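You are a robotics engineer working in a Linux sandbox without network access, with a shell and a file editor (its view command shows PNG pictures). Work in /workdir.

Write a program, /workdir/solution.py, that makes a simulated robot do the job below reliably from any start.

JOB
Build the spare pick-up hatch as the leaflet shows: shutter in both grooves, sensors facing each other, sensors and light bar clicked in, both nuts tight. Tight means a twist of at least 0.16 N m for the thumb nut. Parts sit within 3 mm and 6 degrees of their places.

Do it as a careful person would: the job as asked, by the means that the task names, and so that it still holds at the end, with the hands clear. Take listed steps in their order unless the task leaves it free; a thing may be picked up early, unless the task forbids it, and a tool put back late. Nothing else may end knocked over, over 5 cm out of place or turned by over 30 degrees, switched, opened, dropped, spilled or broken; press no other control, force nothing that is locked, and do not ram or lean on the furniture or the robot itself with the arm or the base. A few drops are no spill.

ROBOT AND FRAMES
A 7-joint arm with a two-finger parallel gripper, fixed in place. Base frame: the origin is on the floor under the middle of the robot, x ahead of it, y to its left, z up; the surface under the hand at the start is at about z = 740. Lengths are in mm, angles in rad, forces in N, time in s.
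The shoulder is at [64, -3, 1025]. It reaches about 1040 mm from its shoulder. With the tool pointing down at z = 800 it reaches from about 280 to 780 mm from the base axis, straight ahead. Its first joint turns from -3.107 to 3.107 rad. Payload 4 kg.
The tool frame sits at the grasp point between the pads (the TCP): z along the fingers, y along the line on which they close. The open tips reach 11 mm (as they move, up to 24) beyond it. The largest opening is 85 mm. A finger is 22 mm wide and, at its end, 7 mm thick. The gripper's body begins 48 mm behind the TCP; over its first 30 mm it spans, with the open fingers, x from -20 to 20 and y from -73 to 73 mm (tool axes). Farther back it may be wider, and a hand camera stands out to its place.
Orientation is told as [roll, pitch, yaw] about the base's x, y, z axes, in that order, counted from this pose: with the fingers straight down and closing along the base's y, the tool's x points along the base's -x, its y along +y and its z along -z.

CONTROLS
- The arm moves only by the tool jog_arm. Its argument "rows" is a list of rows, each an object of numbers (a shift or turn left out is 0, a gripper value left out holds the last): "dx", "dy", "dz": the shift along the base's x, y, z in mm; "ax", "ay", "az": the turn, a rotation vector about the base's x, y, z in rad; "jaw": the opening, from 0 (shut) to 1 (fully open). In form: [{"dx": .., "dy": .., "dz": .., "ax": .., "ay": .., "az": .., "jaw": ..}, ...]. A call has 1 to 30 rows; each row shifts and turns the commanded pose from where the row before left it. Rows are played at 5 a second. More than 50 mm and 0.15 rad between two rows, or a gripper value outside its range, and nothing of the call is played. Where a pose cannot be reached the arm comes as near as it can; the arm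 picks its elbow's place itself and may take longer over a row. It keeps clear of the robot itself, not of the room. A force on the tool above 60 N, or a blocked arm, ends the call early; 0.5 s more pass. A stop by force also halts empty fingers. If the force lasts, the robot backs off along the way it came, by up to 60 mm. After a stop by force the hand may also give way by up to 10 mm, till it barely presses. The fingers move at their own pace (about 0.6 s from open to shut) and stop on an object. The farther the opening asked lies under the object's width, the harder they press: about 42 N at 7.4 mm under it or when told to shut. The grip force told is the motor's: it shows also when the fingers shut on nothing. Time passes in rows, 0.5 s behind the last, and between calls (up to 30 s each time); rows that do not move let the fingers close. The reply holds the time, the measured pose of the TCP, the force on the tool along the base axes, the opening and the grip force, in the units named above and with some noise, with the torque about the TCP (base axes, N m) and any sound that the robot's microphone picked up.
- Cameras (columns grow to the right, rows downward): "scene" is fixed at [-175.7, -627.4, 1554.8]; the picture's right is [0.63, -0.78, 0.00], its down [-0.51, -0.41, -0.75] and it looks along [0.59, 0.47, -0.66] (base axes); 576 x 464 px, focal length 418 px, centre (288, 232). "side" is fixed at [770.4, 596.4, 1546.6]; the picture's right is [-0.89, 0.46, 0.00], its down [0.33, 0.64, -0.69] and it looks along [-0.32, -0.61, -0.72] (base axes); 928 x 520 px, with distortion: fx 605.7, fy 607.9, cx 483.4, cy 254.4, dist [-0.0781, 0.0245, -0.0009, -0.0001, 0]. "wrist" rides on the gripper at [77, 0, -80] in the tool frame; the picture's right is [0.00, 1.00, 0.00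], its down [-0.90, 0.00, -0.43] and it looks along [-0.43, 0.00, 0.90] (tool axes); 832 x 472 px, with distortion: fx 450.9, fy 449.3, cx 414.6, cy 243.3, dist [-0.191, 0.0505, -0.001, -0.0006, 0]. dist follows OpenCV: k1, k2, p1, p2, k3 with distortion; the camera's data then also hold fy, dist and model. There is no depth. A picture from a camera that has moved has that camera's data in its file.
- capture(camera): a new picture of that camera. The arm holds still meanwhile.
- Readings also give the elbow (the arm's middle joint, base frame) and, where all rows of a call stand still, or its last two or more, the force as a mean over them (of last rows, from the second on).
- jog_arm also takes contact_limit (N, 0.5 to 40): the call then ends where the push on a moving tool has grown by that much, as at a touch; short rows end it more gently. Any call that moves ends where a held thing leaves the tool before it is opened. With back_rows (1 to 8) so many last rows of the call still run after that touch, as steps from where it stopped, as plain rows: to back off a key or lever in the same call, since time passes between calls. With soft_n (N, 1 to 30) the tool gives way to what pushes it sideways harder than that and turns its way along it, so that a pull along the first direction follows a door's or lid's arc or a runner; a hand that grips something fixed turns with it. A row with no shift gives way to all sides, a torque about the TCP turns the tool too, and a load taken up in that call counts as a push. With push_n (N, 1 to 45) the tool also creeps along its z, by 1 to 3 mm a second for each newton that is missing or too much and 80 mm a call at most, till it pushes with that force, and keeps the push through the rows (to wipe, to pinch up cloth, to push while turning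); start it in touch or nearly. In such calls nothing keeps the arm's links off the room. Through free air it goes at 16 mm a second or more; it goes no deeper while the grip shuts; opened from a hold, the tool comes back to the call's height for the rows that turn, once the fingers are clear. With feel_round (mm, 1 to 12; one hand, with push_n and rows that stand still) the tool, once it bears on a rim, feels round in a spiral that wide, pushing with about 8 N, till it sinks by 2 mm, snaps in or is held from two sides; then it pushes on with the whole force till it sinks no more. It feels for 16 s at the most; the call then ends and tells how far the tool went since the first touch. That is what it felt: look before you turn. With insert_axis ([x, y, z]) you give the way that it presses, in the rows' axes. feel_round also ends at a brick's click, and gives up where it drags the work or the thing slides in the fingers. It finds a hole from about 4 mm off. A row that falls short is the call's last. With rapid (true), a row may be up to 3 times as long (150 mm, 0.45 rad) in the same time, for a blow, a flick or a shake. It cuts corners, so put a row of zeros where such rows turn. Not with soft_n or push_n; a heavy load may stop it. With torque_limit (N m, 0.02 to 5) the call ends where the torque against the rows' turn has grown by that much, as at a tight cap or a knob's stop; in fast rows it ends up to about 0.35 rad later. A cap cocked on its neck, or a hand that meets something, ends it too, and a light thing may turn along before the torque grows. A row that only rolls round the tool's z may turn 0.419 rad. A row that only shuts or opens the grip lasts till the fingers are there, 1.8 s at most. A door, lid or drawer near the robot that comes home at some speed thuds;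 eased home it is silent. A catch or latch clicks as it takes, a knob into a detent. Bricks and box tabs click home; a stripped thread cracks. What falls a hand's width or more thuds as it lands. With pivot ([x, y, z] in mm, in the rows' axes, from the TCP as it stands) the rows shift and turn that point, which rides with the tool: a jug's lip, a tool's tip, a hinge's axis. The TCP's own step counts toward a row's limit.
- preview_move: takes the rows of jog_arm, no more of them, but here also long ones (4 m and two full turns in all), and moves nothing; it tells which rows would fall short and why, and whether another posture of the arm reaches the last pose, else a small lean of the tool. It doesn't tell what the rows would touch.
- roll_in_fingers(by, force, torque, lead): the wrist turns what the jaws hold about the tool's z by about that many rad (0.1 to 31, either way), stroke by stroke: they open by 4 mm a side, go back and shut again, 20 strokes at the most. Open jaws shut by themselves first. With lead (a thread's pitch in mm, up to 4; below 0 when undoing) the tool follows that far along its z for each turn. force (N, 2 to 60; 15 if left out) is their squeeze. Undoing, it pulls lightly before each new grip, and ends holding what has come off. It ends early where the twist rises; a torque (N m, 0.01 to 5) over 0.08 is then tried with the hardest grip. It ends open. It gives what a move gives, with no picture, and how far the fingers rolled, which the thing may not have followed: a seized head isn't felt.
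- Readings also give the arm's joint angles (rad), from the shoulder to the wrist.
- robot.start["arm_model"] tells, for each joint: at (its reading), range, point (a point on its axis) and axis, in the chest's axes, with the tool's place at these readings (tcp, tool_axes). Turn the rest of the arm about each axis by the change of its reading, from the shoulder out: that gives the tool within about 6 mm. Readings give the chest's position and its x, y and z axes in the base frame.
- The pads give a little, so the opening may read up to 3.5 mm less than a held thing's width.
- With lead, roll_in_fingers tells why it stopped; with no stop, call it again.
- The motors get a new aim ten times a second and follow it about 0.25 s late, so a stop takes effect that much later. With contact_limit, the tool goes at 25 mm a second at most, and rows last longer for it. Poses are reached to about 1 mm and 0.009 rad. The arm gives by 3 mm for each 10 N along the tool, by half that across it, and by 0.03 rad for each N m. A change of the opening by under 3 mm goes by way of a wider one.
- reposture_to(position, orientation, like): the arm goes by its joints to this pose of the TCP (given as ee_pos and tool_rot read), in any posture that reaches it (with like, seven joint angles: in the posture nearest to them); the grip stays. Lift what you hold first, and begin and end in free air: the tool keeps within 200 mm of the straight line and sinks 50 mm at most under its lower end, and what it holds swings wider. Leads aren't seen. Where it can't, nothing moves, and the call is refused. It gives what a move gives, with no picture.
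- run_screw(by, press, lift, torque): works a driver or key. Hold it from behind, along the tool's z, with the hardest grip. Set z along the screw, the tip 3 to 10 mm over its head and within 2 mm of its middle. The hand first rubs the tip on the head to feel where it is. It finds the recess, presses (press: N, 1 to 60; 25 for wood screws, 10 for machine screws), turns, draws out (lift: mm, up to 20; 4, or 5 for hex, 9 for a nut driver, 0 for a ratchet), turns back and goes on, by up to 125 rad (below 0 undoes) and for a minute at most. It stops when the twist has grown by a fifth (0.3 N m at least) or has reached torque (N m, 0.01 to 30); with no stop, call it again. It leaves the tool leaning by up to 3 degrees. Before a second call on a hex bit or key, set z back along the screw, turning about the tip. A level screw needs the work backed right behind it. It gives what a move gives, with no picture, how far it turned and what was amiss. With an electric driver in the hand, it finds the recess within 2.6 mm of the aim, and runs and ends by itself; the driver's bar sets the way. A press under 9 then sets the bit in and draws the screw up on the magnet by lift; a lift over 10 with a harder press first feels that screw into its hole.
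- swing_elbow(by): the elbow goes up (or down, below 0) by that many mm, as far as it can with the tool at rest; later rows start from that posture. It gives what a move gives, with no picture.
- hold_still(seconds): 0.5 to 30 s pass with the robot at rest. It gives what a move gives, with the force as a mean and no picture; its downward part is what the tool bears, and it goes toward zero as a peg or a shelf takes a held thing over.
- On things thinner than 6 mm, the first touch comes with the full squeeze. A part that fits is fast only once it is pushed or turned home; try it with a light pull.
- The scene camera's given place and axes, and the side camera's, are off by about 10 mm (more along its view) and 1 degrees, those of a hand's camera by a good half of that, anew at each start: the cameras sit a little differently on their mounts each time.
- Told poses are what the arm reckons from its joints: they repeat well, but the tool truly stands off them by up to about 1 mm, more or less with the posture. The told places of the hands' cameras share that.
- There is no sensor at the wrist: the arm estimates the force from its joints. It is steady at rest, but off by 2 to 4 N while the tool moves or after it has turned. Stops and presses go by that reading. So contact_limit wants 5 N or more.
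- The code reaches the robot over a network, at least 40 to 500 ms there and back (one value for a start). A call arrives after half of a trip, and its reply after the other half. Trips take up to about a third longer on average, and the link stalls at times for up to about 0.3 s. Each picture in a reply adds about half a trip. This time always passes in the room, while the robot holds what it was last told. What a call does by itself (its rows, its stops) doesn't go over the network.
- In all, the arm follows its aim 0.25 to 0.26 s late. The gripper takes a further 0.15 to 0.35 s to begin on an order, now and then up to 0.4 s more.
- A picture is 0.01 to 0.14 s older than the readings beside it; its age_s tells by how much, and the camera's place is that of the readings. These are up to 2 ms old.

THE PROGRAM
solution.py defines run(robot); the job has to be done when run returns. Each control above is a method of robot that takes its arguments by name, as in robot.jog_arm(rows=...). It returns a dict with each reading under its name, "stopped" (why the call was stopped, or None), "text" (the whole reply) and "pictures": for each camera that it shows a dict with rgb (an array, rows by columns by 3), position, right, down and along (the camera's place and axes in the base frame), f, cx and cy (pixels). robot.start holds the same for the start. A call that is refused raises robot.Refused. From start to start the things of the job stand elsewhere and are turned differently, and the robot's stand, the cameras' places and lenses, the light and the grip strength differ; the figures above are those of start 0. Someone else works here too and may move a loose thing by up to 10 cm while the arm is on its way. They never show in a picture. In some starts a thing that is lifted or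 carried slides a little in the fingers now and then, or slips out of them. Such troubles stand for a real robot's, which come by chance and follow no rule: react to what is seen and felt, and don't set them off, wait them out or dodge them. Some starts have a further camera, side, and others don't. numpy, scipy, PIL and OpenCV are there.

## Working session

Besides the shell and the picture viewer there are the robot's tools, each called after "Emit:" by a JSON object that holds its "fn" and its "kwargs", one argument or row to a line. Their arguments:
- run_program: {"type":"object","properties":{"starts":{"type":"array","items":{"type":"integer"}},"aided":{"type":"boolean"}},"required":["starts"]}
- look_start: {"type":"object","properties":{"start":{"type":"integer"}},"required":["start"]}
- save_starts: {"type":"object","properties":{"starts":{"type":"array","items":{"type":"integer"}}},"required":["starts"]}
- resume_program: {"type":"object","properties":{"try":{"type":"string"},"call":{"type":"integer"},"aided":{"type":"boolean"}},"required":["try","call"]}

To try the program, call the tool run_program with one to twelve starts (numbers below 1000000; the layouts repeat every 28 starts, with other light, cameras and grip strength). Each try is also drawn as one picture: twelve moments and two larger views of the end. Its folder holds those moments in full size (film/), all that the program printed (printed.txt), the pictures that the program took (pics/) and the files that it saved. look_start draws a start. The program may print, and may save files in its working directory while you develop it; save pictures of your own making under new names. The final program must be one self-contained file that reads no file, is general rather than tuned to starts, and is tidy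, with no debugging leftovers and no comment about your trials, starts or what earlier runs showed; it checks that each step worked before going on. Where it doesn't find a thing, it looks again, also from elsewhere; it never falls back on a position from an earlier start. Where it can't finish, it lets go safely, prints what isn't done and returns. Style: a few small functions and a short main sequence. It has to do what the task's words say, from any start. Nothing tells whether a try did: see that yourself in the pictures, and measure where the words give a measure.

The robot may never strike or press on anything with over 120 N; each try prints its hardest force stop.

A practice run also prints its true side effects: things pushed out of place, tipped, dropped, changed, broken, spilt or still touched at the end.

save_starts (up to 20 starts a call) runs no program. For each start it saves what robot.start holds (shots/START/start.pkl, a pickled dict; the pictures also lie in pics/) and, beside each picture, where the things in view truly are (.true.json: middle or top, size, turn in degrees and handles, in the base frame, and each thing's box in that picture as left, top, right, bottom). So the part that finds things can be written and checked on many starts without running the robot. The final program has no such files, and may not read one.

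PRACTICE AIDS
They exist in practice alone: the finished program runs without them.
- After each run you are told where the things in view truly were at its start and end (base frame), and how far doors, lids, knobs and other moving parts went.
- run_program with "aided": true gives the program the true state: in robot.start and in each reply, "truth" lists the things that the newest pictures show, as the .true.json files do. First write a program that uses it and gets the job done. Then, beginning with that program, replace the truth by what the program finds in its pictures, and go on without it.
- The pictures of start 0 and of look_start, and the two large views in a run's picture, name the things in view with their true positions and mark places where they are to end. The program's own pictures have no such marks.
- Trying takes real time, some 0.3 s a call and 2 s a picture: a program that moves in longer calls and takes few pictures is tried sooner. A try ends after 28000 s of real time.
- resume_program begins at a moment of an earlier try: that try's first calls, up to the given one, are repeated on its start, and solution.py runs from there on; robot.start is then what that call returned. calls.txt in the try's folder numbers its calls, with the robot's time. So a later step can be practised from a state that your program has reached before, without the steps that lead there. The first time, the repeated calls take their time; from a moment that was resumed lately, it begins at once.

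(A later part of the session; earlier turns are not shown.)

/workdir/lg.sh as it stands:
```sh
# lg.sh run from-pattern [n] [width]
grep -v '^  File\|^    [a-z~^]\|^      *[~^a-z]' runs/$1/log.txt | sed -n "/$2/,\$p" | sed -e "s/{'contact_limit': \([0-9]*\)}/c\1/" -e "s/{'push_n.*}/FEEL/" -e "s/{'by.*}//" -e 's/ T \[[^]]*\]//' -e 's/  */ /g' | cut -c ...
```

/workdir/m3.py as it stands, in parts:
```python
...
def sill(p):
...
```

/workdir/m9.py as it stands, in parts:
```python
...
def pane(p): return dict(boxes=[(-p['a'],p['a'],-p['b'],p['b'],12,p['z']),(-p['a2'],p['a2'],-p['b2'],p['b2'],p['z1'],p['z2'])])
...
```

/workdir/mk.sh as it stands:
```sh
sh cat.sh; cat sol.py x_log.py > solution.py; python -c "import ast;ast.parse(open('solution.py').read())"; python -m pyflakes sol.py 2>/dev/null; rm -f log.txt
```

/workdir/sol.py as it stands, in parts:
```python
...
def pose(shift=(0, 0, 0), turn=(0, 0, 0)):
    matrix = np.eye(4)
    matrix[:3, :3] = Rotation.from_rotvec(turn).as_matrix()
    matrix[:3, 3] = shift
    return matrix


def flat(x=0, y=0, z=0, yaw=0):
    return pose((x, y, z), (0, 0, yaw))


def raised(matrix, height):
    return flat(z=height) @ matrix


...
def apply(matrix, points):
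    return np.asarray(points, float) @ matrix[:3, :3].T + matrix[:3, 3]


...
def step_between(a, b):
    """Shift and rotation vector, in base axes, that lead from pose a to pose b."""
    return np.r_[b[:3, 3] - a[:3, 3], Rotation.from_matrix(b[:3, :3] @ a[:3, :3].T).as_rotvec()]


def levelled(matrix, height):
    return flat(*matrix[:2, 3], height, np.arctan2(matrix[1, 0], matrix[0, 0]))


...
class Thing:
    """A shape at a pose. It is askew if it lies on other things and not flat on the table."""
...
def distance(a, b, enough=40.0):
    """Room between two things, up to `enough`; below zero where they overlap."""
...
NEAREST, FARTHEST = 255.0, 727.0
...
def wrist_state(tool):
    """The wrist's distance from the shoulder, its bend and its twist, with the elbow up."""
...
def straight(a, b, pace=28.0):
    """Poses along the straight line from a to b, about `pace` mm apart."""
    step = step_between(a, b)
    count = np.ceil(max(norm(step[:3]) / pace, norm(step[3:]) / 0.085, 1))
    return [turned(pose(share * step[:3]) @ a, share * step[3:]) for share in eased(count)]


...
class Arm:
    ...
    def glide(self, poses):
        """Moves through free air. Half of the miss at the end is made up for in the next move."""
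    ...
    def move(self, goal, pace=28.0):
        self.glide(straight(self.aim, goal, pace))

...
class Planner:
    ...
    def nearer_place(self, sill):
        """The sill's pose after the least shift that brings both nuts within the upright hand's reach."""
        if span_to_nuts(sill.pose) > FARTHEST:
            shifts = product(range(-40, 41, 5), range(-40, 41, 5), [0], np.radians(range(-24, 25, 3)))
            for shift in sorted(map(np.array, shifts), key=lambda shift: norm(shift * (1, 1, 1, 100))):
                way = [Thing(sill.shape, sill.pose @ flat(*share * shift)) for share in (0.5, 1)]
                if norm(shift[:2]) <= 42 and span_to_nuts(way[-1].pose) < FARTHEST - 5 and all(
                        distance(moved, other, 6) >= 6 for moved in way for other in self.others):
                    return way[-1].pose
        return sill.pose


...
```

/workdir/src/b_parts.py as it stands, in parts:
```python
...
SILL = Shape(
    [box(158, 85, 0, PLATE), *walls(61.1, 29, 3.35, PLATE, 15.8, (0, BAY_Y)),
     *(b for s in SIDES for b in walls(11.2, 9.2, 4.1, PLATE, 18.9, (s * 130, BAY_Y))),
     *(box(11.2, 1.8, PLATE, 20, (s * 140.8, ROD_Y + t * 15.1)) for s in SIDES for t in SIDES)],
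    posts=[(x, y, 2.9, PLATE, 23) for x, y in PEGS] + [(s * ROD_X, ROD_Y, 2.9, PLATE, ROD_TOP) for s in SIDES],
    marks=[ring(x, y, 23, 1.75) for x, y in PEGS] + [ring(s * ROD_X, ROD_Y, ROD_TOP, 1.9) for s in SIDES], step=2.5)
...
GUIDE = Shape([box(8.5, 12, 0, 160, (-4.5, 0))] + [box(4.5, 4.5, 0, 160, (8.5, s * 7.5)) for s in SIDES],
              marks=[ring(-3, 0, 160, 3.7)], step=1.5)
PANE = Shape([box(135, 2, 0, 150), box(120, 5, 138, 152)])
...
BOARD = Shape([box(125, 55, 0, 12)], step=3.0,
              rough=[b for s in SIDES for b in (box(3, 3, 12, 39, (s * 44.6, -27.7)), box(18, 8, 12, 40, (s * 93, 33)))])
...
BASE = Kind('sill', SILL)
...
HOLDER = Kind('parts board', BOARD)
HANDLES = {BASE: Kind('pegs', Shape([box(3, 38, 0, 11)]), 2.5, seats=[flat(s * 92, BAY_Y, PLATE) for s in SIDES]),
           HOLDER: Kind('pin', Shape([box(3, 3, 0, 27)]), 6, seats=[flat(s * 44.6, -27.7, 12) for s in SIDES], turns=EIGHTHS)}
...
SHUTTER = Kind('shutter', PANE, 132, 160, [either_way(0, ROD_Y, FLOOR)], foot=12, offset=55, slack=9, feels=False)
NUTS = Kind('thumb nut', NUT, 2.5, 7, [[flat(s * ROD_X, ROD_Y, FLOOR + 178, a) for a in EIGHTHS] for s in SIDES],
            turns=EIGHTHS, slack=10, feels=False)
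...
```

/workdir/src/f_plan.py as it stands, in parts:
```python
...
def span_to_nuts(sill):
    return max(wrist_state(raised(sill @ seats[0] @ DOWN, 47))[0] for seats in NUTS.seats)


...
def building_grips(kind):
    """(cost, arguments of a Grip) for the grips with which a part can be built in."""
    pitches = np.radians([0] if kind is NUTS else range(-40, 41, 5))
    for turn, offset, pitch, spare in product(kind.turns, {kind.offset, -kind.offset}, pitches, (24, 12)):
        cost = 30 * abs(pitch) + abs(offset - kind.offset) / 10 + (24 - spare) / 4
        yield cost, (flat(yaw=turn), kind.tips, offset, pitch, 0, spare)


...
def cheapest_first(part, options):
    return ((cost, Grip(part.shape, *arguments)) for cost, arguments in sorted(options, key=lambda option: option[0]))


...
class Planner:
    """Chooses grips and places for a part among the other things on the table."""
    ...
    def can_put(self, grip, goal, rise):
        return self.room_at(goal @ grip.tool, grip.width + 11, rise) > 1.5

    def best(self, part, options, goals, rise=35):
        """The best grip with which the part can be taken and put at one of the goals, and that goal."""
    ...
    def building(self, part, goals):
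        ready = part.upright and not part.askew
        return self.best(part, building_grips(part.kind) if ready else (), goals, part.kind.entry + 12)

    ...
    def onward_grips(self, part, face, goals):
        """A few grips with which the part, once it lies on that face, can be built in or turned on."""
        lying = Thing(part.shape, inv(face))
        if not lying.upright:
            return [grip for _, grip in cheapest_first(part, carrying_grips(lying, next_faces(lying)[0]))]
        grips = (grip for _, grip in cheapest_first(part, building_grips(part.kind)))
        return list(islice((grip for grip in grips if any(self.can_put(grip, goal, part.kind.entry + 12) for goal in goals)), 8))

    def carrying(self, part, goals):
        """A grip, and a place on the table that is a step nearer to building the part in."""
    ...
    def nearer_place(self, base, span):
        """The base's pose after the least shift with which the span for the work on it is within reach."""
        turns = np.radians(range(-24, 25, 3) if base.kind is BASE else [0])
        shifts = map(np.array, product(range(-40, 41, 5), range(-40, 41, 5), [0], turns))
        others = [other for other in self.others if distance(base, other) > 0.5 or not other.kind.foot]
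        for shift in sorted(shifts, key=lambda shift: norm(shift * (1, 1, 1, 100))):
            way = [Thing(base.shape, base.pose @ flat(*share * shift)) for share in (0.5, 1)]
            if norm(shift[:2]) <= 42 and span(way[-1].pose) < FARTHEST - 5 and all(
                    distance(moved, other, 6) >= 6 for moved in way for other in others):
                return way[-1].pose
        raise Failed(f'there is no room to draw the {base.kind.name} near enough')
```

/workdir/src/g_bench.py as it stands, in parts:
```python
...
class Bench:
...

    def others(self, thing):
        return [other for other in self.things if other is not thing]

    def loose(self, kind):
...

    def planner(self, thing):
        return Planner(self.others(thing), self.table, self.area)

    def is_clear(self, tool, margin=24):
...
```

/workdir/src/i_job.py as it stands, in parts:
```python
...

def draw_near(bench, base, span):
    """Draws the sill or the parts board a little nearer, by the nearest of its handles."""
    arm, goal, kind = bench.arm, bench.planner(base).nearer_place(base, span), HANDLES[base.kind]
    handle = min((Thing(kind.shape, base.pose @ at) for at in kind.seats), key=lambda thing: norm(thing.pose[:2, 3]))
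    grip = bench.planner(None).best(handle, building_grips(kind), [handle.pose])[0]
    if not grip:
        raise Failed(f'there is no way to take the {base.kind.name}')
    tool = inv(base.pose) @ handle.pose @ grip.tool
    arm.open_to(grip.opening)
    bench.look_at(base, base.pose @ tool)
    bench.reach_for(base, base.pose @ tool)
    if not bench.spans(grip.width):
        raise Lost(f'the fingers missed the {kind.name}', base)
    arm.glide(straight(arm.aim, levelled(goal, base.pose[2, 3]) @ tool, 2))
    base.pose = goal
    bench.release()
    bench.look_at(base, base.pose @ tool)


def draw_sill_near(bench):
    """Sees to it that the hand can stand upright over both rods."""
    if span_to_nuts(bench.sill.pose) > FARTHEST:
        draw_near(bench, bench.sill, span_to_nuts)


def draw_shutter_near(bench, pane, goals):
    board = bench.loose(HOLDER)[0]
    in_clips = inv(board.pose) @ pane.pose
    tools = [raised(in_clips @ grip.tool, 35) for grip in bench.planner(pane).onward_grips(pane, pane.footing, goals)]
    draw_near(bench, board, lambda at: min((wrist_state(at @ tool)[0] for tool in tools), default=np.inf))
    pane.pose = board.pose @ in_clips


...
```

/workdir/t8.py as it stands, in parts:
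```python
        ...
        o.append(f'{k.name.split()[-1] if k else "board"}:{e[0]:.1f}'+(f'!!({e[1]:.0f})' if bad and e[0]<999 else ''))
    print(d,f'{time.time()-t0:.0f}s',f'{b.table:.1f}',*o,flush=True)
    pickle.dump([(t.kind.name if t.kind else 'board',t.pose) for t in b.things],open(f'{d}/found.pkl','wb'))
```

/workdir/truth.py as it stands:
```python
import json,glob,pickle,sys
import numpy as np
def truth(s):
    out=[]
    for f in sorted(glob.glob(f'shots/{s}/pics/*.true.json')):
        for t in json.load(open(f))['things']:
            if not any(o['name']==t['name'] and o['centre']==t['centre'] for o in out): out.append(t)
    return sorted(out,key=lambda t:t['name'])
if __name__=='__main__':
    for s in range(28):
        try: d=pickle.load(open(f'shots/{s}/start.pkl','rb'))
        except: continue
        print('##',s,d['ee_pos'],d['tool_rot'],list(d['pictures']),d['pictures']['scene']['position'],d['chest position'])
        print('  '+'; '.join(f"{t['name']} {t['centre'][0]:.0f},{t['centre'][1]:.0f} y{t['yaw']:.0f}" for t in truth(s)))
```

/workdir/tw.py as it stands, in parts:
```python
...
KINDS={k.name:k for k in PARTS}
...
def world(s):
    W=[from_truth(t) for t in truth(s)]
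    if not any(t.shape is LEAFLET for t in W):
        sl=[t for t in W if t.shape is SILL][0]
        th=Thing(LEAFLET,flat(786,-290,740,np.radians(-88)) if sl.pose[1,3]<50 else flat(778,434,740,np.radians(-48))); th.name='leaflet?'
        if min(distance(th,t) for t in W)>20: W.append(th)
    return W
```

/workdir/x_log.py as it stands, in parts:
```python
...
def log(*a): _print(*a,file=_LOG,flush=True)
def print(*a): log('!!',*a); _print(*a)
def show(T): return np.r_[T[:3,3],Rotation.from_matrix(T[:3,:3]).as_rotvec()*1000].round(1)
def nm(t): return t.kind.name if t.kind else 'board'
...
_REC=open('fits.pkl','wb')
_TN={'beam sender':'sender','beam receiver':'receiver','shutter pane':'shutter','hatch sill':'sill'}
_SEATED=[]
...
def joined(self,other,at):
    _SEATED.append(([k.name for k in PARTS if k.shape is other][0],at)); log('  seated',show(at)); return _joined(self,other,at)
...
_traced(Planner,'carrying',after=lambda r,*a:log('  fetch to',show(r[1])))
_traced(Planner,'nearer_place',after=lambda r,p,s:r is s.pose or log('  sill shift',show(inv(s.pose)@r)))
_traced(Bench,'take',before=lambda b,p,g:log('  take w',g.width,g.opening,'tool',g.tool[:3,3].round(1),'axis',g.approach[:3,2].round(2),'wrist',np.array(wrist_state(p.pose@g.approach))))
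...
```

```bash
cd /workdir && python - <<'E'
def sub(f,a,b):
    s=open(f).read(); assert s.count(a)==1,(f,a,s.count(a)); open(f,'w').write(s.replace(a,b))
sub('src/f_plan.py',"""        others = [other for other in self.others if distance(base, other) > 0.5 or not other.kind.foot]
""","")
sub('src/f_plan.py',"for moved in way for other in others)","for moved in way for other in self.others)")
sub('src/g_bench.py',"""    def others(self, thing):
        return [other for other in self.things if other is not thing]
""","""    def others(self, *things):
        return [other for other in self.things if other not in things]
""")
sub('src/g_bench.py',"""    def planner(self, thing):
        return Planner(self.others(thing), self.table, self.area)
""","""    def planner(self, *things):
        return Planner(self.others(*things), self.table, self.area)
""")
sub('src/i_job.py','''def draw_near(bench, base, span):
    """Draws the sill or the parts board a little nearer, by the nearest of its handles."""
    arm, goal, kind = bench.arm, bench.planner(base).nearer_place(base, span), HANDLES[base.kind]
''','''def draw_near(bench, span, base, *riders):
    """Draws the sill or the parts board a little nearer, by the nearest of its handles."""
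    arm, goal, kind = bench.arm, bench.planner(base, *riders).nearer_place(base, span), HANDLES[base.kind]
''')
sub('src/i_job.py',"bench.planner(None).best","bench.planner().best")
sub('src/i_job.py',"""    arm.glide(straight(arm.aim, levelled(goal, base.pose[2, 3]) @ tool, 2))
    base.pose = goal
""","""    shift = levelled(goal, base.pose[2, 3]) @ inv(base.pose)
    arm.move(shift @ arm.aim, 2)
    for thing in (base, *riders):
        thing.pose = shift @ thing.pose
""")
sub('src/i_job.py',"draw_near(bench, bench.sill, span_to_nuts)","draw_near(bench, span_to_nuts, bench.sill)")
sub('src/i_job.py',"""    in_clips = inv(board.pose) @ pane.pose
    tools = [raised(in_clips @ grip.tool, 35) for grip in bench.planner(pane).onward_grips(pane, pane.footing, goals)]
    draw_near(bench, board, lambda at: min((wrist_state(at @ tool)[0] for tool in tools), default=np.inf))
    pane.pose = board.pose @ in_clips
""","""    grips = bench.planner(pane).onward_grips(pane, pane.footing, goals)
    tools = [inv(board.pose) @ raised(pane.pose @ grip.tool, 35) for grip in grips]
    draw_near(bench, lambda at: min((wrist_state(at @ tool)[0] for tool in tools), default=np.inf), board, pane)
""")
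sub('x_log.py',"after=lambda r,p,s:r is s.pose or log('  sill shift',show(inv(s.pose)@r)))","after=lambda r,p,s,*a:log('  shift',nm(s),show(inv(s.pose)@r)))")
sub('x_log.py',"'hatch sill':'sill'}","'hatch sill':'sill','shutter pane':'shutter'}")
E
cat tw.py; cat cat.sh
cat > t2.py <<'E'
from tw import *
import time,sys
for s in map(int,sys.argv[1:]):
    W=world(s); out=[]; sill=[t for t in W if t.shape is SILL][0]; t0=time.time()
    board=[t for t in W if t.shape is BOARD][0]; board.kind=HOLDER; sill.kind=BASE
    area=Delaunay([apply(thing.pose, corner)[:2] for thing in W for corner in product(*zip(thing.shape.low, thing.shape.high))])
    P=lambda *p:Planner([t for t in W if t not in p],740,area)
    def draw(span,base,*riders):
        g=P(base,*riders).nearer_place(base,span); kind=HANDLES[base.kind]
        handle = min((Thing(kind.shape, base.pose @ at) for at in kind.seats), key=lambda thing: norm(thing.pose[:2, 3]))
        grip=P().best(handle,building_grips(kind),[handle.pose])[0]
        d=step_between(base.pose,g); out.append(f'{base.kind.name} {d[:2].round()} {np.degrees(d[5]):.0f} grip {grip and grip.tool[:3,2].round(2)}'); sh=g@inv(base.pose)
        for t in (base,*riders): t.pose=sh@t.pose
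    out.append(f'span {span_to_nuts(sill.pose):.0f}')
    if span_to_nuts(sill.pose)>FARTHEST: draw(span_to_nuts,sill)
    for k in KINDS.values():
        for seats in k.seats:
            p=[t for t in W if t.kind is k][0]; goals=[sill.pose@x for x in seats]
            g,goal=P(p).building(p,goals)
            if g is None and k is SHUTTER:
                tools=[inv(board.pose)@raised(p.pose@grip.tool,35) for grip in P(p).onward_grips(p,p.footing,goals)]
                draw(lambda at:min((wrist_state(at@t)[0] for t in tools),default=np.inf),board,p)
                g,goal=P(p).building(p,goals); out.append(f'pane {g and g.tool[:3,2].round(2)}')
            if g is None:
                t1=time.time()
                try:
                    g,place=P(p).carrying(p,goals); out.append(f'{k.name}:fetch({time.time()-t1:.0f}s,{norm((place-p.pose)[:2,3]):.0f}mm,{g.approach[:3,2].round(2)})')
                except Failed: out.append(f'{k.name}:NONE')
                goal=goals[0]
            W.remove(p); sill.shape=sill.shape.joined(p.shape,inv(sill.pose)@goal if k is not NUTS else seats[0])
    print(s,f'{time.time()-t0:.0f}s',*out,flush=True)
E
sh mk.sh; timeout 500 python t2.py 3 12 17 24
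```

```text
from sol import *
from truth import truth
np.set_printoptions(precision=2,suppress=True,linewidth=200)
KINDS={k.name:k for k in PARTS}
NAMES={'beam sender':'sender','beam receiver':'receiver','shutter pane':'shutter'}
def from_truth(t):
    n=NAMES.get(t['name'],t['name']); x,y,_=t['centre']; yaw=np.radians(t['yaw'])+{'cup rail':PI/2,'receiver':PI}.get(n,0)
    at=flat(x,y,t['foot_top_z'][0],yaw)
    if n in('sender','receiver'): at=at@flat(-1.5)
    sh={'hatch sill':SILL,'parts board':BOARD,'hatch leaflet':LEAFLET}.get(n) or KINDS[n].shape
    th=Thing(sh,at,KINDS.get(n)); th.name=n; return th
def world(s):
    W=[from_truth(t) for t in truth(s)]
    if not any(t.shape is LEAFLET for t in W):
        sl=[t for t in W if t.shape is SILL][0]
        th=Thing(LEAFLET,flat(786,-290,740,np.radians(-88)) if sl.pose[1,3]<50 else flat(778,434,740,np.radians(-48))); th.name='leaflet?'
        if min(distance(th,t) for t in W)>20: W.append(th)
    return W
cat src/[a-y]_*.py > sol.pyTraceback (most recent call last):
  File "/workdir/t2.py", line 5, in <module>
    board=[t for t in W if t.shape is BOARD][0]; board.kind=HOLDER; sill.kind=BASE
          ~~~~~~~~~~~~~~~~~~~~~~~~~~~~~~~~~~^^^
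IndexError: list index out of range
```

```bash
cd /workdir && python - <<'E'
from tw import *
for s in range(28):
    W=world(s); n=[t.name for t in W]
    print(s,len(W),[x for x in ('parts board','hatch leaflet') if x not in n],end='; ')
for t in truth(3): print(t['name'],t['centre'],t['yaw'])
E
```

```text
0 14 ['hatch leaflet']; 1 15 ['hatch leaflet']; 2 15 ['hatch leaflet']; 3 14 ['parts board']; 4 14 ['hatch leaflet']; 5 13 ['parts board', 'hatch leaflet']; 6 15 ['hatch leaflet']; 7 14 ['parts board', 'hatch leaflet']; 8 13 ['parts board', 'hatch leaflet']; 9 14 ['parts board']; 10 14 ['parts board']; 11 15 ['hatch leaflet']; 12 14 ['hatch leaflet']; 13 14 ['parts board']; 14 13 ['parts board', 'hatch leaflet']; 15 15 ['hatch leaflet']; 16 13 ['parts board', 'hatch leaflet']; 17 13 ['parts board', 'hatch leaflet']; 18 14 ['parts board', 'hatch leaflet']; 19 15 ['hatch leaflet']; 20 15 ['hatch leaflet']; 21 15 []; 22 14 ['hatch leaflet']; 23 14 ['parts board', 'hatch leaflet']; 24 13 ['parts board', 'hatch leaflet']; 25 13 ['parts board', 'hatch leaflet']; 26 14 ['parts board', 'hatch leaflet']; 27 15 ['hatch leaflet']; bay grid [645.0, -28.0, 746.0] -88.0
beam receiver [-11.0, 507.0, 756.0] -17.0
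beam sender [166.0, 403.0, 756.0] 105.0
cup rail [772.0, 133.0, 747.0] 61.0
cup rail [756.0, 37.0, 747.0] 61.0
door guide [226.0, 677.0, 832.0] -113.0
door guide [300.0, 628.0, 832.0] -133.0
hatch leaflet [778.0, 414.0, 873.0] -50.0
hatch sill [377.0, 300.0, 839.0] -11.0
head bar [550.0, 162.0, 751.0] 46.0
light bar [604.0, 112.0, 748.0] 25.0
shutter pane [298.0, 706.0, 828.0] -33.0
thumb nut [54.0, 408.0, 746.0] -121.0
thumb nut [125.0, 558.0, 746.0] 126.0
```

```bash
cd /workdir && python - <<'E'
s=open('tw.py').read()
s=s.replace("    return W\n","""    if not any(t.shape is BOARD for t in W):
        p=[t for t in W if t.shape is PANE][0]; g=[t for t in W if t.shape is GUIDE]; a,b=g[0].pose,g[1].pose; x,y=(a+b)[:2,0]
        th=Thing(BOARD,flat(*(a+b)[:2,3]/2,740,np.arctan2(x,-y))@flat(0,31)); th.name='board?'; W.append(th)
    return W
""")
open('tw.py','w').write(s)
E
(timeout 560 python t2.py 3 12 17 24 0 1 2 4 5 6 7 8 9 10 > o1.txt 2>&1 &  timeout 560 python t2.py 11 13 14 15 16 18 19 20 21 22 23 25 26 27 > o2.txt 2>&1; wait); cat o1.txt o2.txt
```

```text
Traceback (most recent call last):
  File "/workdir/t2.py", line 22, in <module>
    draw(lambda at:min((wrist_state(at@t)[0] for t in tools),default=np.inf),board,p)
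    ~~~~^^^^^^^^^^^^^^^^^^^^^^^^^^^^^^^^^^^^^^^^^^^^^^^^^^^^^^^^^^^^^^^^^^^^^^^^^^^^^
  File "/workdir/t2.py", line 9, in draw
    g=P(base,*riders).nearer_place(base,span); kind=HANDLES[base.kind]
  File "/workdir/sol.py", line 1047, in nearer_place
    raise Failed(f'there is no room to draw the {base.kind.name} near enough')
sol.Failed: there is no room to draw the parts board near enough
11 2s span 605 thumb nut:fetch(0s,321mm,[-0.   -0.17 -0.98])
13 1s span 567
14 1s span 719
15 1s span 491
16 1s span 718
18 2s span 666 sender:fetch(1s,251mm,[ 0.  0. -1.])
19 1s span 533
20 1s span 602
21 1s span 503
22 1s span 695
23 1s span 486
25 1s span 515 sender:fetch(1s,76mm,[ 0.    0.17 -0.98])
26 1s span 458
27 1s span 649
```

```bash
cd /workdir && cat > t14.py <<'E'
from tw import *
W=world(3); sill=[t for t in W if t.shape is SILL][0]; board=[t for t in W if t.shape is BOARD][0]; p=[t for t in W if t.shape is PANE][0]
W=[t for t in W if t.kind is None or t.kind.name in('shutter','head bar','thumb nut','light bar')]
P=Planner([t for t in W if t is not p],740,None)
goals=[sill.pose@x for x in SHUTTER.seats[0]]
for c,g in list(cheapest_first(p,building_grips(SHUTTER))):
    if g.opening<25: continue
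    ok=[P.can_put(g,go,172) for go in goals]
    w=wrist_state(raised(p.pose@g.tool,35))
    if w[0]<775: print(round(c,1),g.tool[:3,3].round(),g.tool[:3,2].round(2),ok,np.array(w))
print([(t.name,round(distance(board,t,100))) for t in W])
E
python t14.py
```

```text
0.0 [ 55.   0. 157.] [ 0.  0. -1.] [True, True] [768.01   1.87  -1.75]
2.6 [ 54.   0. 158.] [ 0.09  0.   -1.  ] [True, True] [773.2    1.89  -1.76]
2.6 [ 56.   0. 158.] [-0.09  0.   -1.  ] [True, True] [763.65   1.86  -1.74]
5.2 [ 58.   0. 158.] [-0.17  0.   -0.98] [True, True] [759.57   1.85  -1.72]
7.9 [ 59.   0. 159.] [-0.26  0.   -0.97] [True, True] [755.81   1.84  -1.71]
7.9 [-51.   0. 159.] [-0.26  0.   -0.97] [True, True] [770.37   1.8    1.29]
10.5 [ 60.   0. 159.] [-0.34  0.   -0.94] [True, True] [752.4    1.83  -1.7 ]
10.5 [-50.   0. 159.] [-0.34  0.   -0.94] [True, True] [763.15   1.78   1.31]
11.0 [ 55.  -0. 157.] [ 0.  0. -1.] [True, True] [768.01   1.87   1.39]
13.1 [ 61.   0. 159.] [-0.42  0.   -0.91] [False, True] [749.37   1.82  -1.68]
13.1 [-49.   0. 159.] [-0.42  0.   -0.91] [True, True] [756.37   1.76   1.33]
13.6 [ 56.  -0. 158.] [-0.09  0.   -1.  ] [True, True] [763.65   1.86   1.4 ]
13.6 [ 54.  -0. 158.] [ 0.09 -0.   -1.  ] [True, True] [773.2    1.89   1.38]
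15.7 [ 62.   0. 159.] [-0.5   0.   -0.87] [False, True] [746.74   1.81  -1.66]
15.7 [-48.   0. 159.] [-0.5   0.   -0.87] [True, True] [750.09   1.74   1.35]
16.2 [ 58.  -0. 158.] [-0.17  0.   -0.98] [True, True] [759.57   1.85   1.42]
18.3 [ 63.   0. 159.] [-0.57  0.   -0.82] [False, True] [744.53   1.81  -1.65]
18.3 [-47.   0. 159.] [-0.57  0.   -0.82] [True, True] [744.38   1.72   1.37]
18.9 [-51.   0. 159.] [-0.26  0.   -0.97] [True, True] [770.37   1.8   -1.85]
18.9 [ 59.  -0. 159.] [-0.26  0.   -0.97] [True, True] [755.81   1.84   1.43]
20.9 [ 64.   0. 158.] [-0.64  0.   -0.77] [False, True] [742.78   1.8   -1.63]
20.9 [-46.   0. 158.] [-0.64  0.   -0.77] [True, True] [739.29   1.71   1.4 ]
21.5 [-50.   0. 159.] [-0.34  0.   -0.94] [True, True] [763.15   1.78  -1.83]
21.5 [ 60.  -0. 159.] [-0.34  0.   -0.94] [True, True] [752.4    1.83   1.45]
24.1 [-49.   0. 159.] [-0.42  0.   -0.91] [True, True] [756.37   1.76  -1.81]
24.1 [ 61.  -0. 159.] [-0.42  0.   -0.91] [False, True] [749.37   1.82   1.46]
26.7 [-48.   0. 159.] [-0.5   0.   -0.87] [True, True] [750.09   1.74  -1.79]
26.7 [ 62.  -0. 159.] [-0.5   0.   -0.87] [False, True] [746.74   1.81   1.48]
29.3 [-47.   0. 159.] [-0.57  0.   -0.82] [True, True] [744.38   1.72  -1.77]
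29.3 [ 63.  -0. 159.] [-0.57  0.   -0.82] [False, True] [744.53   1.81   1.5 ]
31.9 [-46.   0. 158.] [-0.64  0.   -0.77] [True, True] [739.29   1.71  -1.74]
31.9 [ 64.  -0. 158.] [-0.64  0.   -0.77] [False, np.True_] [742.78   1.8    1.51]
[('hatch leaflet', 100), ('hatch sill', 100), ('head bar', 100), ('light bar', 100), ('shutter', 0), ('thumb nut', 100), ('thumb nut', 100), ('board?', 0)]
```

```bash
cd /workdir && sed -i 's/for goal in goals)), 8))/for goal in goals)), 32))/' src/f_plan.py && sh mk.sh && (timeout 560 python t2.py 3 12 17 24 0 1 2 4 5 6 7 8 9 10 > o1.txt 2>&1 &  timeout 560 python t2.py 11 18 25 > o2.txt 2>&1; wait); cat o1.txt o2.txt
```

```text
3 2s span 635 parts board [-19. -29.] 0 grip [ 0.12  0.12 -0.98] pane [-0.17  0.   -0.98]
12 1s span 762 sill [-33. -25.] -6 grip [ 0.  0. -1.]
17 1s span 745 sill [-15. -13.] -6 grip [ 0.  0. -1.]
24 4s span 771 sill [-21. -15.] 15 grip [ 0.  0. -1.] cup rail:fetch(2s,242mm,[ 0.5   0.08 -0.86]) head bar:fetch(2s,98mm,[-0.5  -0.22 -0.84])
0 1s span 724
1 3s span 633 sender:fetch(2s,135mm,[-0.   -0.17 -0.98])
2 6s span 611 head bar:fetch(4s,20mm,[ 0.    0.17 -0.98])
4 1s span 647
5 1s span 716
6 1s span 630
7 1s span 697
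8 1s span 644
9 5s span 580 sender:fetch(3s,60mm,[ 0.  0. -1.]) thumb nut:fetch(1s,333mm,[-0.   -0.17 -0.98])
10 1s span 706 thumb nut:fetch(0s,386mm,[ 0.5  -0.   -0.87])
11 2s span 605 thumb nut:fetch(1s,321mm,[-0.   -0.17 -0.98])
18 2s span 666 sender:fetch(2s,251mm,[ 0.  0. -1.])
25 2s span 515 sender:fetch(1s,76mm,[ 0.    0.17 -0.98])
```

Emit:
{"fn": "run_program", "kwargs": {
  "starts": [3,12,24,1],
  "aided": true
}}

```text
start 3: the program ran to its end; ended at 894 s after 276 calls; force stops 0; side effects: none; picture: runs/016_start3/film.png
truly, at the start (base frame, mm): hatch sill middle [377.0, 300.0, 839.0], turned -11.0 degrees; door guide middle [226.0, 677.0, 832.0], turned -113.0 degrees; cup rail middle [772.0, 133.0, 747.0], turned 61.0 degrees; door guide middle [300.0, 628.0, 832.0], turned -133.0 degrees; cup rail middle [756.0, 37.0, 747.0], turned 61.0 degrees; bay grid middle [645.0, -28.0, 746.0], turned -88.0 degrees; shutter pane middle [298.0, 706.0, 828.0], turned -33.0 degrees; head bar middle [550.0, 162.0, 751.0], turned 46.0 degrees; beam sender middle [166.0, 403.0, 756.0], turned 105.0 degrees; beam receiver middle [-11.0, 507.0, 756.0], turned -17.0 degrees; thumb nut middle [54.0, 408.0, 746.0], turned -121.0 degrees; thumb nut middle [125.0, 558.0, 746.0], turned 126.0 degrees; light bar middle [604.0, 112.0, 748.0], turned 25.0 degrees; hatch leaflet middle [778.0, 414.0, 873.0], turned -50.0 degrees
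truly, at the end (base frame, mm): hatch sill middle [377.0, 300.0, 839.0], turned -10.0 degrees; door guide middle [251.0, 390.0, 833.0], turned -10.0 degrees; cup rail middle [464.0, 265.0, 760.0], turned 169.0 degrees; door guide middle [527.0, 339.0, 833.0], turned 170.0 degrees; cup rail middle [283.0, 299.0, 760.0], turned 169.0 degrees; bay grid middle [374.0, 282.0, 759.0], turned -10.0 degrees; shutter pane middle [390.0, 364.0, 829.0], turned -10.0 degrees; head bar middle [388.0, 365.0, 924.0], turned -11.0 degrees; beam sender middle [247.0, 306.0, 769.0], turned -10.0 degrees; beam receiver middle [500.0, 259.0, 769.0], turned -11.0 degrees; thumb nut middle [248.0, 390.0, 937.0], turned -35.0 degrees; thumb nut middle [529.0, 338.0, 937.0], turned -139.0 degrees; light bar middle [388.0, 365.0, 940.0], turned -11.0 degrees
The hatch is built.

start 12: the program ran to its end; ended at 85 s after 32 calls; force stops 0; side effects: none; picture: runs/016_start12/film.png
truly, at the start (base frame, mm): hatch sill middle [517.0, 324.0, 839.0], turned -129.0 degrees; door guide middle [228.0, 569.0, 832.0], turned -99.0 degrees; cup rail middle [674.0, 259.0, 747.0], turned -23.0 degrees; door guide middle [312.0, 541.0, 832.0], turned -119.0 degrees; cup rail middle [845.0, 111.0, 747.0], turned 51.0 degrees; bay grid middle [745.0, 8.0, 746.0], turned 114.0 degrees; shutter pane middle [290.0, 616.0, 828.0], turned -19.0 degrees; head bar middle [658.0, 153.0, 751.0], turned 47.0 degrees; beam sender middle [363.0, 405.0, 756.0], turned 95.0 degrees; beam receiver middle [202.0, 432.0, 756.0], turned 109.0 degrees; thumb nut middle [257.0, 374.0, 746.0], turned 49.0 degrees; thumb nut middle [542.0, 535.0, 746.0], turned 70.0 degrees; light bar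 middle [755.0, 169.0, 748.0], turned 39.0 degrees; parts board middle [280.0, 584.0, 761.0], turned -19.0 degrees
truly, at the end (base frame, mm): hatch sill middle [515.0, 324.0, 839.0], turned -130.0 degrees; door guide middle [228.0, 569.0, 832.0], turned -99.0 degrees; cup rail middle [674.0, 259.0, 747.0], turned -23.0 degrees; door guide middle [312.0, 541.0, 832.0], turned -119.0 degrees; cup rail middle [845.0, 111.0, 747.0], turned 51.0 degrees; bay grid middle [745.0, 8.0, 746.0], turned 114.0 degrees; shutter pane middle [290.0, 616.0, 828.0], turned -19.0 degrees; head bar middle [658.0, 153.0, 751.0], turned 47.0 degrees; beam sender middle [363.0, 405.0, 756.0], turned 95.0 degrees; beam receiver middle [202.0, 432.0, 756.0], turned 109.0 degrees; thumb nut middle [257.0, 374.0, 746.0], turned 49.0 degrees; thumb nut middle [542.0, 535.0, 746.0], turned 70.0 degrees; light bar middle [755.0, 169.0, 748.0], turned 39.0 degrees; parts board middle [280.0, 584.0, 761.0], turned -19.0 degrees
sill: stopped in row 16: the held thing left the tool; the commanded pose is now the measured one
Stopped: the arm did not get where it was sent. Not built in: bay grid, cup rail, cup rail, sender, receiver, door guide, door guide, shutter, head bar, thumb nut, thumb nut, light bar

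start 24: the program ran to its end; ended at 182 s after 77 calls; force stops 0; side effects: none; picture: runs/016_start24/film.png
truly, at the start (base frame, mm): hatch sill middle [596.0, 275.0, 839.0], turned 46.0 degrees; door guide middle [378.0, 554.0, 832.0], turned -140.0 degrees; cup rail middle [670.0, 148.0, 747.0], turned -67.0 degrees; door guide middle [422.0, 477.0, 832.0], turned -160.0 degrees; cup rail middle [879.0, 67.0, 747.0], turned -146.0 degrees; bay grid middle [737.0, -71.0, 746.0], turned 133.0 degrees; shutter pane middle [455.0, 548.0, 828.0], turned -60.0 degrees; head bar middle [906.0, 196.0, 751.0], turned 130.0 degrees; beam sender middle [293.0, 394.0, 756.0], turned -66.0 degrees; beam receiver middle [324.0, 329.0, 756.0], turned 100.0 degrees; thumb nut middle [353.0, 384.0, 746.0], turned -90.0 degrees; thumb nut middle [212.0, 550.0, 746.0], turned 89.0 degrees; light bar middle [766.0, 52.0, 748.0], turned -37.0 degrees
truly, at the end (base frame, mm): hatch sill middle [596.0, 273.0, 839.0], turned 47.0 degrees; door guide middle [378.0, 554.0, 832.0], turned -140.0 degrees; cup rail middle [670.0, 148.0, 747.0], turned -67.0 degrees; door guide middle [422.0, 477.0, 832.0], turned -160.0 degrees; cup rail middle [879.0, 67.0, 747.0], turned -146.0 degrees; bay grid middle [737.0, -71.0, 746.0], turned 133.0 degrees; shutter pane middle [455.0, 548.0, 828.0], turned -60.0 degrees; head bar middle [906.0, 196.0, 751.0], turned 130.0 degrees; beam sender middle [293.0, 394.0, 756.0], turned -66.0 degrees; beam receiver middle [324.0, 329.0, 756.0], turned 100.0 degrees; thumb nut middle [353.0, 384.0, 746.0], turned -90.0 degrees; thumb nut middle [212.0, 550.0, 746.0], turned 89.0 degrees; light bar middle [766.0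, 52.0, 748.0], turned -37.0 degrees; parts board middle [427.0, 531.0, 761.0], turned -60.0 degrees; hatch leaflet middle [967.0, 340.0, 873.0], turned -47.0 degrees
sill: stopped in row 9: the held thing left the tool; the commanded pose is now the measured one
sill: stopped in row 10: the held thing left the tool; the commanded pose is now the measured one
sill: stopped in row 10: the held thing left the tool; the commanded pose is now the measured one
sill: stopped in row 12: the held thing left the tool; the commanded pose is now the measured one
sill: stopped in row 11: the held thing left the tool; the commanded pose is now the measured one
sill: stopped in row 12: the held thing left the tool; the commanded pose is now the measured one
Stopped: the sill could not be put in its place. Not built in: bay grid, cup rail, cup rail, sender, receiver, door guide, door guide, shutter, head bar, thumb nut, thumb nut, light bar

start 1: the program ran to its end; ended at 201 s after 77 calls; force stops 0; side effects: none; picture: runs/016_start1/film.png
truly, at the start (base frame, mm): hatch sill middle [366.0, 363.0, 839.0], turned -49.0 degrees; door guide middle [94.0, 633.0, 832.0], turned -142.0 degrees; cup rail middle [545.0, -37.0, 747.0], turned -106.0 degrees; door guide middle [135.0, 554.0, 832.0], turned -162.0 degrees; cup rail middle [693.0, -27.0, 747.0], turned -155.0 degrees; bay grid middle [726.0, 103.0, 746.0], turned -116.0 degrees; shutter pane middle [171.0, 623.0, 828.0], turned -62.0 degrees; head bar middle [512.0, 187.0, 751.0], turned 42.0 degrees; beam sender middle [501.0, 596.0, 756.0], turned 121.0 degrees; beam receiver middle [-11.0, 471.0, 756.0], turned -163.0 degrees; thumb nut middle [139.0, 408.0, 746.0], turned 19.0 degrees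; thumb nut middle [230.0, 263.0, 746.0], turned -180.0 degrees; light bar middle [551.0, 103.0, 748.0], turned 46.0 degrees; parts board middle [142.0, 608.0, 761.0], turned -62.0 degrees
truly, at the end (base frame, mm): hatch sill middle [366.0, 363.0, 839.0], turned -49.0 degrees; door guide middle [94.0, 633.0, 832.0], turned -142.0 degrees; cup rail middle [292.0, 421.0, 760.0], turned 131.0 degrees; door guide middle [135.0, 554.0, 832.0], turned -162.0 degrees; cup rail middle [762.0, 30.0, 747.0], turned -155.0 degrees; bay grid middle [352.0, 350.0, 759.0], turned -49.0 degrees; shutter pane middle [171.0, 623.0, 828.0], turned -62.0 degrees; head bar middle [512.0, 187.0, 751.0], turned 42.0 degrees; beam sender middle [501.0, 596.0, 756.0], turned 121.0 degrees; beam receiver middle [-11.0, 471.0, 756.0], turned -163.0 degrees; thumb nut middle [139.0, 408.0, 746.0], turned 19.0 degrees; thumb nut middle [230.0, 263.0, 746.0], turned -180.0 degrees; light bar middle [551.0, 103.0, 748.0], turned 46.0 degrees
cup rail: the fingers missed it
Stopped: stopped in row 3: the arm was blocked (forearm on something outside); the commanded pose is now the measured one. Not built in: cup rail, sender, receiver, door guide, door guide, shutter, head bar, thumb nut, thumb nut, light bar
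```

```bash
cd /workdir && sh lg.sh 016_start12 'things' 30 400; sh lg.sh 016_start24 'shift' 22 220; sh lg.sh 016_start1 'cup rail .*call' 60 220 | tail -12; tail -12 runs/016_start1/calls.txt | cut -c1-200
```

```text
things [('sill', 518, 323, -129), ('leaflet', 984, 297, -43), ('head bar', 658, 152, 47), ('door guide', 228, 568, -99), ('door guide', 312, 539, -119), ('parts board', 280, 582, -19), ('shutter', 291, 616, -19), ('bay grid', 741, 5, 114), ('light bar', 755, 167, 39), ('cup rail', 674, 257, 67), ('cup rail', 846, 110, 142), ('sender', 363, 402, 96), ('receiver', 202, 433, -70), ('thumb nut', 257, 
 shift sill [ 40. -10. 0. 0. 0. -104.7]
 #25 fit sill 0.75 [-0.1 -0.1 0.4 0. -0.7 -1.1] true-est [ 0.5 -1.3 0.3] tilt 0
 #29 jog_ 22 79.8 [425.8, 247.0, 776.4] F [6.4, -10.9, 18.9] gap 30.4 17.0 stopped in row 16: the held thing left the tool
!! sill: stopped in row 16: the held thing left the tool; the commanded pose is now the measured one
!! Stopped: the arm did not get where it was sent. Not built in: bay grid, cup rail, cup rail, sender, receiver, door guide, door guide, shutter, head bar, thumb nut, thumb nut, light bar
wall 196 sim 85.2 cpu 64 calls 32 pics 10
 shift sill [-25. 10. 0. 0. 0. 261.8]
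 #25 fit sill 0.78 [ 0.1 0.1 -0.1 -0.1 0.2 1.4] true-est [-0.1 -1.7 0.1] tilt 0
 #29 jog_ 11 89.5 [545.7, 177.5, 773.4] F [0.9, -1.9, 5.6] gap 55.1 26.4 stopped in row 9: the held thing left the tool
!! sill: stopped in row 9: the held thing left the tool; the commanded pose is now the measured one
 shift sill [-25. 5. 0. -0. 0. 261.8]
 #34 fit sill 0.79 [ 0. -0.3 -0. -0.1 0.3 2.3] true-est [-0.1 -2. 0.1] tilt 0
 #38 jog_ 13 106.8 [546.1, 177.1, 773.2] F [-5.1, 1.3, 3.3] gap 54.8 27.3 stopped in row 10: the held thing left the tool
!! sill: stopped in row 10: the held thing left the tool; the commanded pose is now the measured one
 shift sill [-25. 5. 0. -0. 0. 261.8]
 #43 fit sill 0.78 [-0.3 -0.4 0.1 -0.1 0.3 1.5] true-est [-0.6 -1.7 0.2] tilt 0
 #47 jog_ 13 123.7 [546.4, 177.0, 773.3] F [-7.9, 1.7, 7.7] gap 55.1 26.7 stopped in row 10: the held thing left the tool
!! sill: stopped in row 10: the held thing left the tool; the commanded pose is now the measured one
 shift sill [-25. 5. -0. 0. 0. 261.8]
 #52 fit sill 0.77 [ 0.1 -0.2 -0.2 -0.2 0.2 0.6] true-est [-0.7 -1.8 0. ] tilt 0
 #56 jog_ 13 141.3 [546.7, 176.7, 773.1] F [0.3, 2.5, 1.1] gap 56.0 26.7 stopped in row 12: the held thing left the tool
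!! sill: stopped in row 12: the held thing left the tool; the commanded pose is now the measured one
 shift sill [-25. 5. 0. -0. -0. 261.8]
 #61 fit sill 0.77 [-0.3 -0.4 -0. -0.1 0.2 2.6] true-est [-0.4 -2.2 0. ] tilt 0
 #65 jog_ 13 158.5 [546.8, 175.4, 773.2] F [-5.3, 0.4, 3.6] gap 55.7 27.0 stopped in row 11: the held thing left the tool
!! sill: stopped in row 11: the held thing left the tool; the commanded pose is now the measured one
 shift sill [-25. 0. 0. -0. 0. 261.8]
 #70 fit sill 0.78 [-0.1 -0.5 -0. -0.1 0.2 2.9] true-est [-1. -2. -0.] tilt 0
 lower to -3: 0.8 [-0.5 -0.3 0.7 1.2 1.7 -1.6] F [-0.6, -2.1, 6.3]
 #64 fit sill 0.81 [ 0.3 0.2 -0. 0.5 -0.1 0.3] true-est [ 0.3 -0.4 -0.6] tilt 0
 #64 fit cup rail 0.82 [-0.5 -0. 0.2 0. -0.5 -2. ] true-est [-1. 0.1 0.2] tilt 0
 seated [ -92. -18.5 12.8 0.4 -0.4 1568.8]
== cup rail [ 692.6 -28. 740. 0. 0. 2013.8] call 64 t 162.3
 take w 16.0 40.0 tool [ 1.7 -0. 29.5] axis [-0.09 0. -1. ] wrist [622.61 0.96 -1.18]
 #69 fit cup rail 0.94 [ 0.9 0.3 0.1 -0. -0. 3.2] true-est [ 0.2 -1.1 0.7] tilt 0
!! cup rail: the fingers missed it
 #76 jog_ 16 198.8 [672.2, -108.2, 1077.0] F [0.3, -1.6, 0.4] gap 10.9 0.1 the forearm leant on something, up to 59 N hardest press of base, trunk or arm so far: 59 N stops so far: 1 stopped in row 3: the arm was blocked
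!! Stopped: stopped in row 3: the arm was blocked (forearm on something outside); the commanded pose is now the measured one. Not built in: cup rail, sender, receiver, door guide, door guide, shutter, head bar, thumb nut
 #77 jog_ 5 200.5 [671.6, -107.7, 1127.4] F [0.1, -0.6, 1.2] gap 10.9 0.1 hardest press of base, trunk or arm so far: 59 N stops so far: 1
wall 348 sim 200.5 cpu 73 calls 77 pics 22
66 171.9 s jog_arm
67 178.5 s jog_arm
68 181.6 s jog_arm
69 181.7 s capture
70 183.1 s jog_arm
71 185.1 s jog_arm
72 186.8 s jog_arm
73 188.3 s jog_arm
74 190.1 s jog_arm
75 196.8 s jog_arm
76 198.8 s jog_arm
77 200.5 s jog_arm
```

View /workdir/runs/016_start1/film.png

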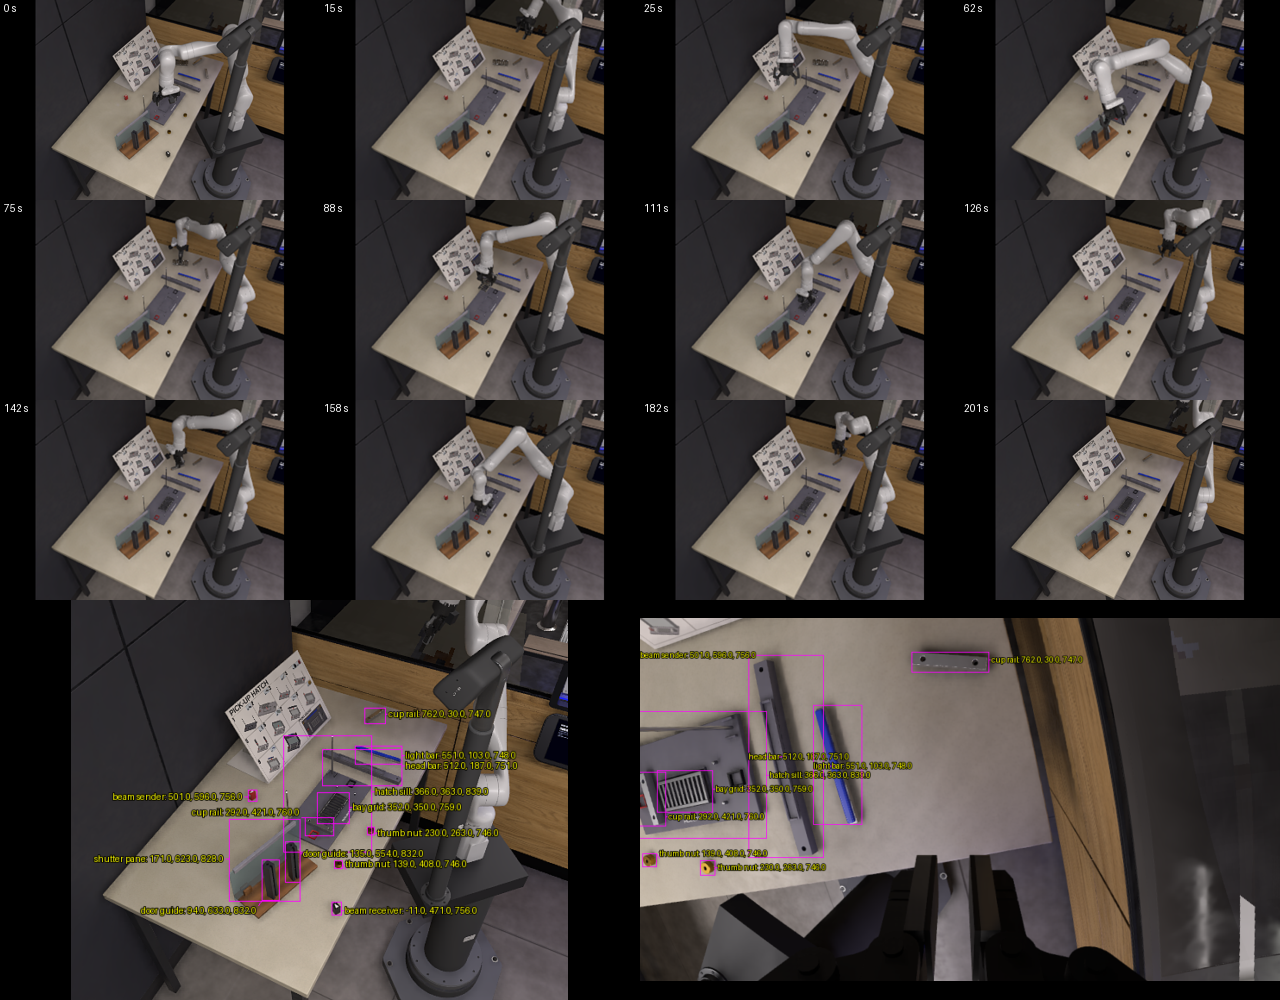

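```bash
cd /workdir && ls runs/016_start1/pics | head -40 | tr '\n' ' '; ls runs/016_start1/film | tr '\n' ' '; ls shots/1/pics; python - <<'E'
import json,glob,numpy as np
for f in sorted(glob.glob('runs/016_start1/pics/*wrist.json'))[:11]:
    d=json.load(open(f)); print(f[-16:],np.round(d['position']),np.round(d['along'],2))
for s in range(28):
    d=json.load(open(glob.glob(f'shots/{s}/pics/*scene.json')[0])); e=np.array(d['position']); a=np.array(d['along']); p=e+a*(740-e[2])/a[2]
    print(s,e.round(),p[:2].round(),round(np.degrees(np.arctan2(p[1],p[0]-60))))
E
```

```text
000_scene.json 000_scene.png 000_side.json 000_side.png 000_wrist.json 000_wrist.png 006_wrist.json 006_wrist.png 008_wrist.json 008_wrist.png 011_wrist.json 011_wrist.png 013_wrist.json 013_wrist.png 016_wrist.json 016_wrist.png 018_wrist.json 018_wrist.png 021_wrist.json 021_wrist.png 023_wrist.json 023_wrist.png 026_wrist.json 026_wrist.png 032_wrist.json 032_wrist.png 037_wrist.json 037_wrist.png 043_wrist.json 043_wrist.png 047_wrist.json 047_wrist.png 051_wrist.json 051_wrist.png 054_wrist.json 054_wrist.png 060_wrist.json 060_wrist.png 065_wrist.json 065_wrist.png 00_0s.png 01_15s.png 02_25s.png 03_62s.png 04_75s.png 05_88s.png 06_111s.png 07_126s.png 08_142s.png 09_158s.png 10_182s.png 11_201s.png 000_scene.json
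000_scene.png
000_scene.true.json
000_side.json
000_side.png
000_side.true.json
000_wrist.json
000_wrist.png
000_wrist.true.json
s/000_wrist.json [  48.  433. 1139.] [ 0.43  0.   -0.9 ]
s/006_wrist.json [ 544. -237. 1180.] [-0. -0. -1.]
s/008_wrist.json [ 591.  -95. 1180.] [-0.  0. -1.]
s/011_wrist.json [ 597.   56. 1180.] [-0.  0. -1.]
s/013_wrist.json [ 561.  202. 1180.] [ 0. -0. -1.]
s/016_wrist.json [ 485.  332. 1180.] [-0. -0. -1.]
s/018_wrist.json [ 378.  437. 1179.] [-0.  0. -1.]
s/021_wrist.json [ 245.  507. 1180.] [-0.  0. -1.]
s/023_wrist.json [  99.  540. 1180.] [-0. -0. -1.]
s/026_wrist.json [ -52.  528. 1180.] [-0.  0. -1.]
s/032_wrist.json [761. 170. 905.] [-0.2  -0.38 -0.9 ]
0 [-176. -627. 1555.] [556. -41.] -5
1 [-775.  753. 2175.] [425. 352.] 44
2 [-741.  570. 1578.] [413. 359.] 45
3 [-347.  610. 1584.] [366. 436.] 55
4 [-207.  730. 1639.] [410. 343.] 44
5 [-391.  434. 1615.] [442. 502.] 53
6 [  88. 1123. 1865.] [410. 316.] 42
7 [-320.  420. 1590.] [430. 447.] 50
8 [-494.  604. 1814.] [520. 361.] 38
9 [  95. -553. 1668.] [ 544. -139.] -16
10 [-1046.   660.  1753.] [555. 383.] 38
11 [ 729.  577. 1593.] [381.  10.] 2
12 [-409. 1046. 1676.] [526. 146.] 17
13 [  64.  727. 1413.] [ 445. -125.] -18
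14 [-310.  521. 1630.] [538. 315.] 33
15 [ 175.  606. 1491.] [ 566. -132.] -15
16 [ -61.  414. 1590.] [739. -65.] -5
17 [-316.  439. 1565.] [594. 402.] 37
18 [-202.  709. 1964.] [458. 180.] 24
19 [-288.  589. 1544.] [446. 320.] 40
20 [-169.  498. 1399.] [587. -65.] -7
21 [ 652.  844. 1858.] [403.  12.] 2
22 [-525.  435. 1778.] [574. 380.] 36
23 [-298.  509. 1641.] [449. 403.] 46
24 [-336.  349. 1399.] [621. 309.] 29
25 [-182.  495. 1608.] [609. 325.] 31
26 [-449.  404. 1461.] [459. 350.] 41
27 [-319.  333. 1576.] [493. 343.] 38
```

```bash
cd /workdir && python - <<'E'
import cv2,numpy as np,json
a=cv2.imread('runs/016_start1/film/11_201s.png'); b=cv2.imread('runs/016_start1/pics/000_side.png'); print(a.shape,b.shape)
d=json.load(open('runs/016_start1/pics/000_side.json')); print({k:np.round(v,2) for k,v in d.items() if k in('position','along')})
h=520; f=lambda i:cv2.resize(i,(int(i.shape[1]*h/i.shape[0]),h))
cv2.imwrite('v/a.png',np.hstack([f(a),f(b)]))
E
```

```text
(400, 640, 3) (520, 928, 3)
{'position': array([  86.2,  914. , 1638.3]), 'along': array([ 0.1 , -0.53, -0.84])}
```

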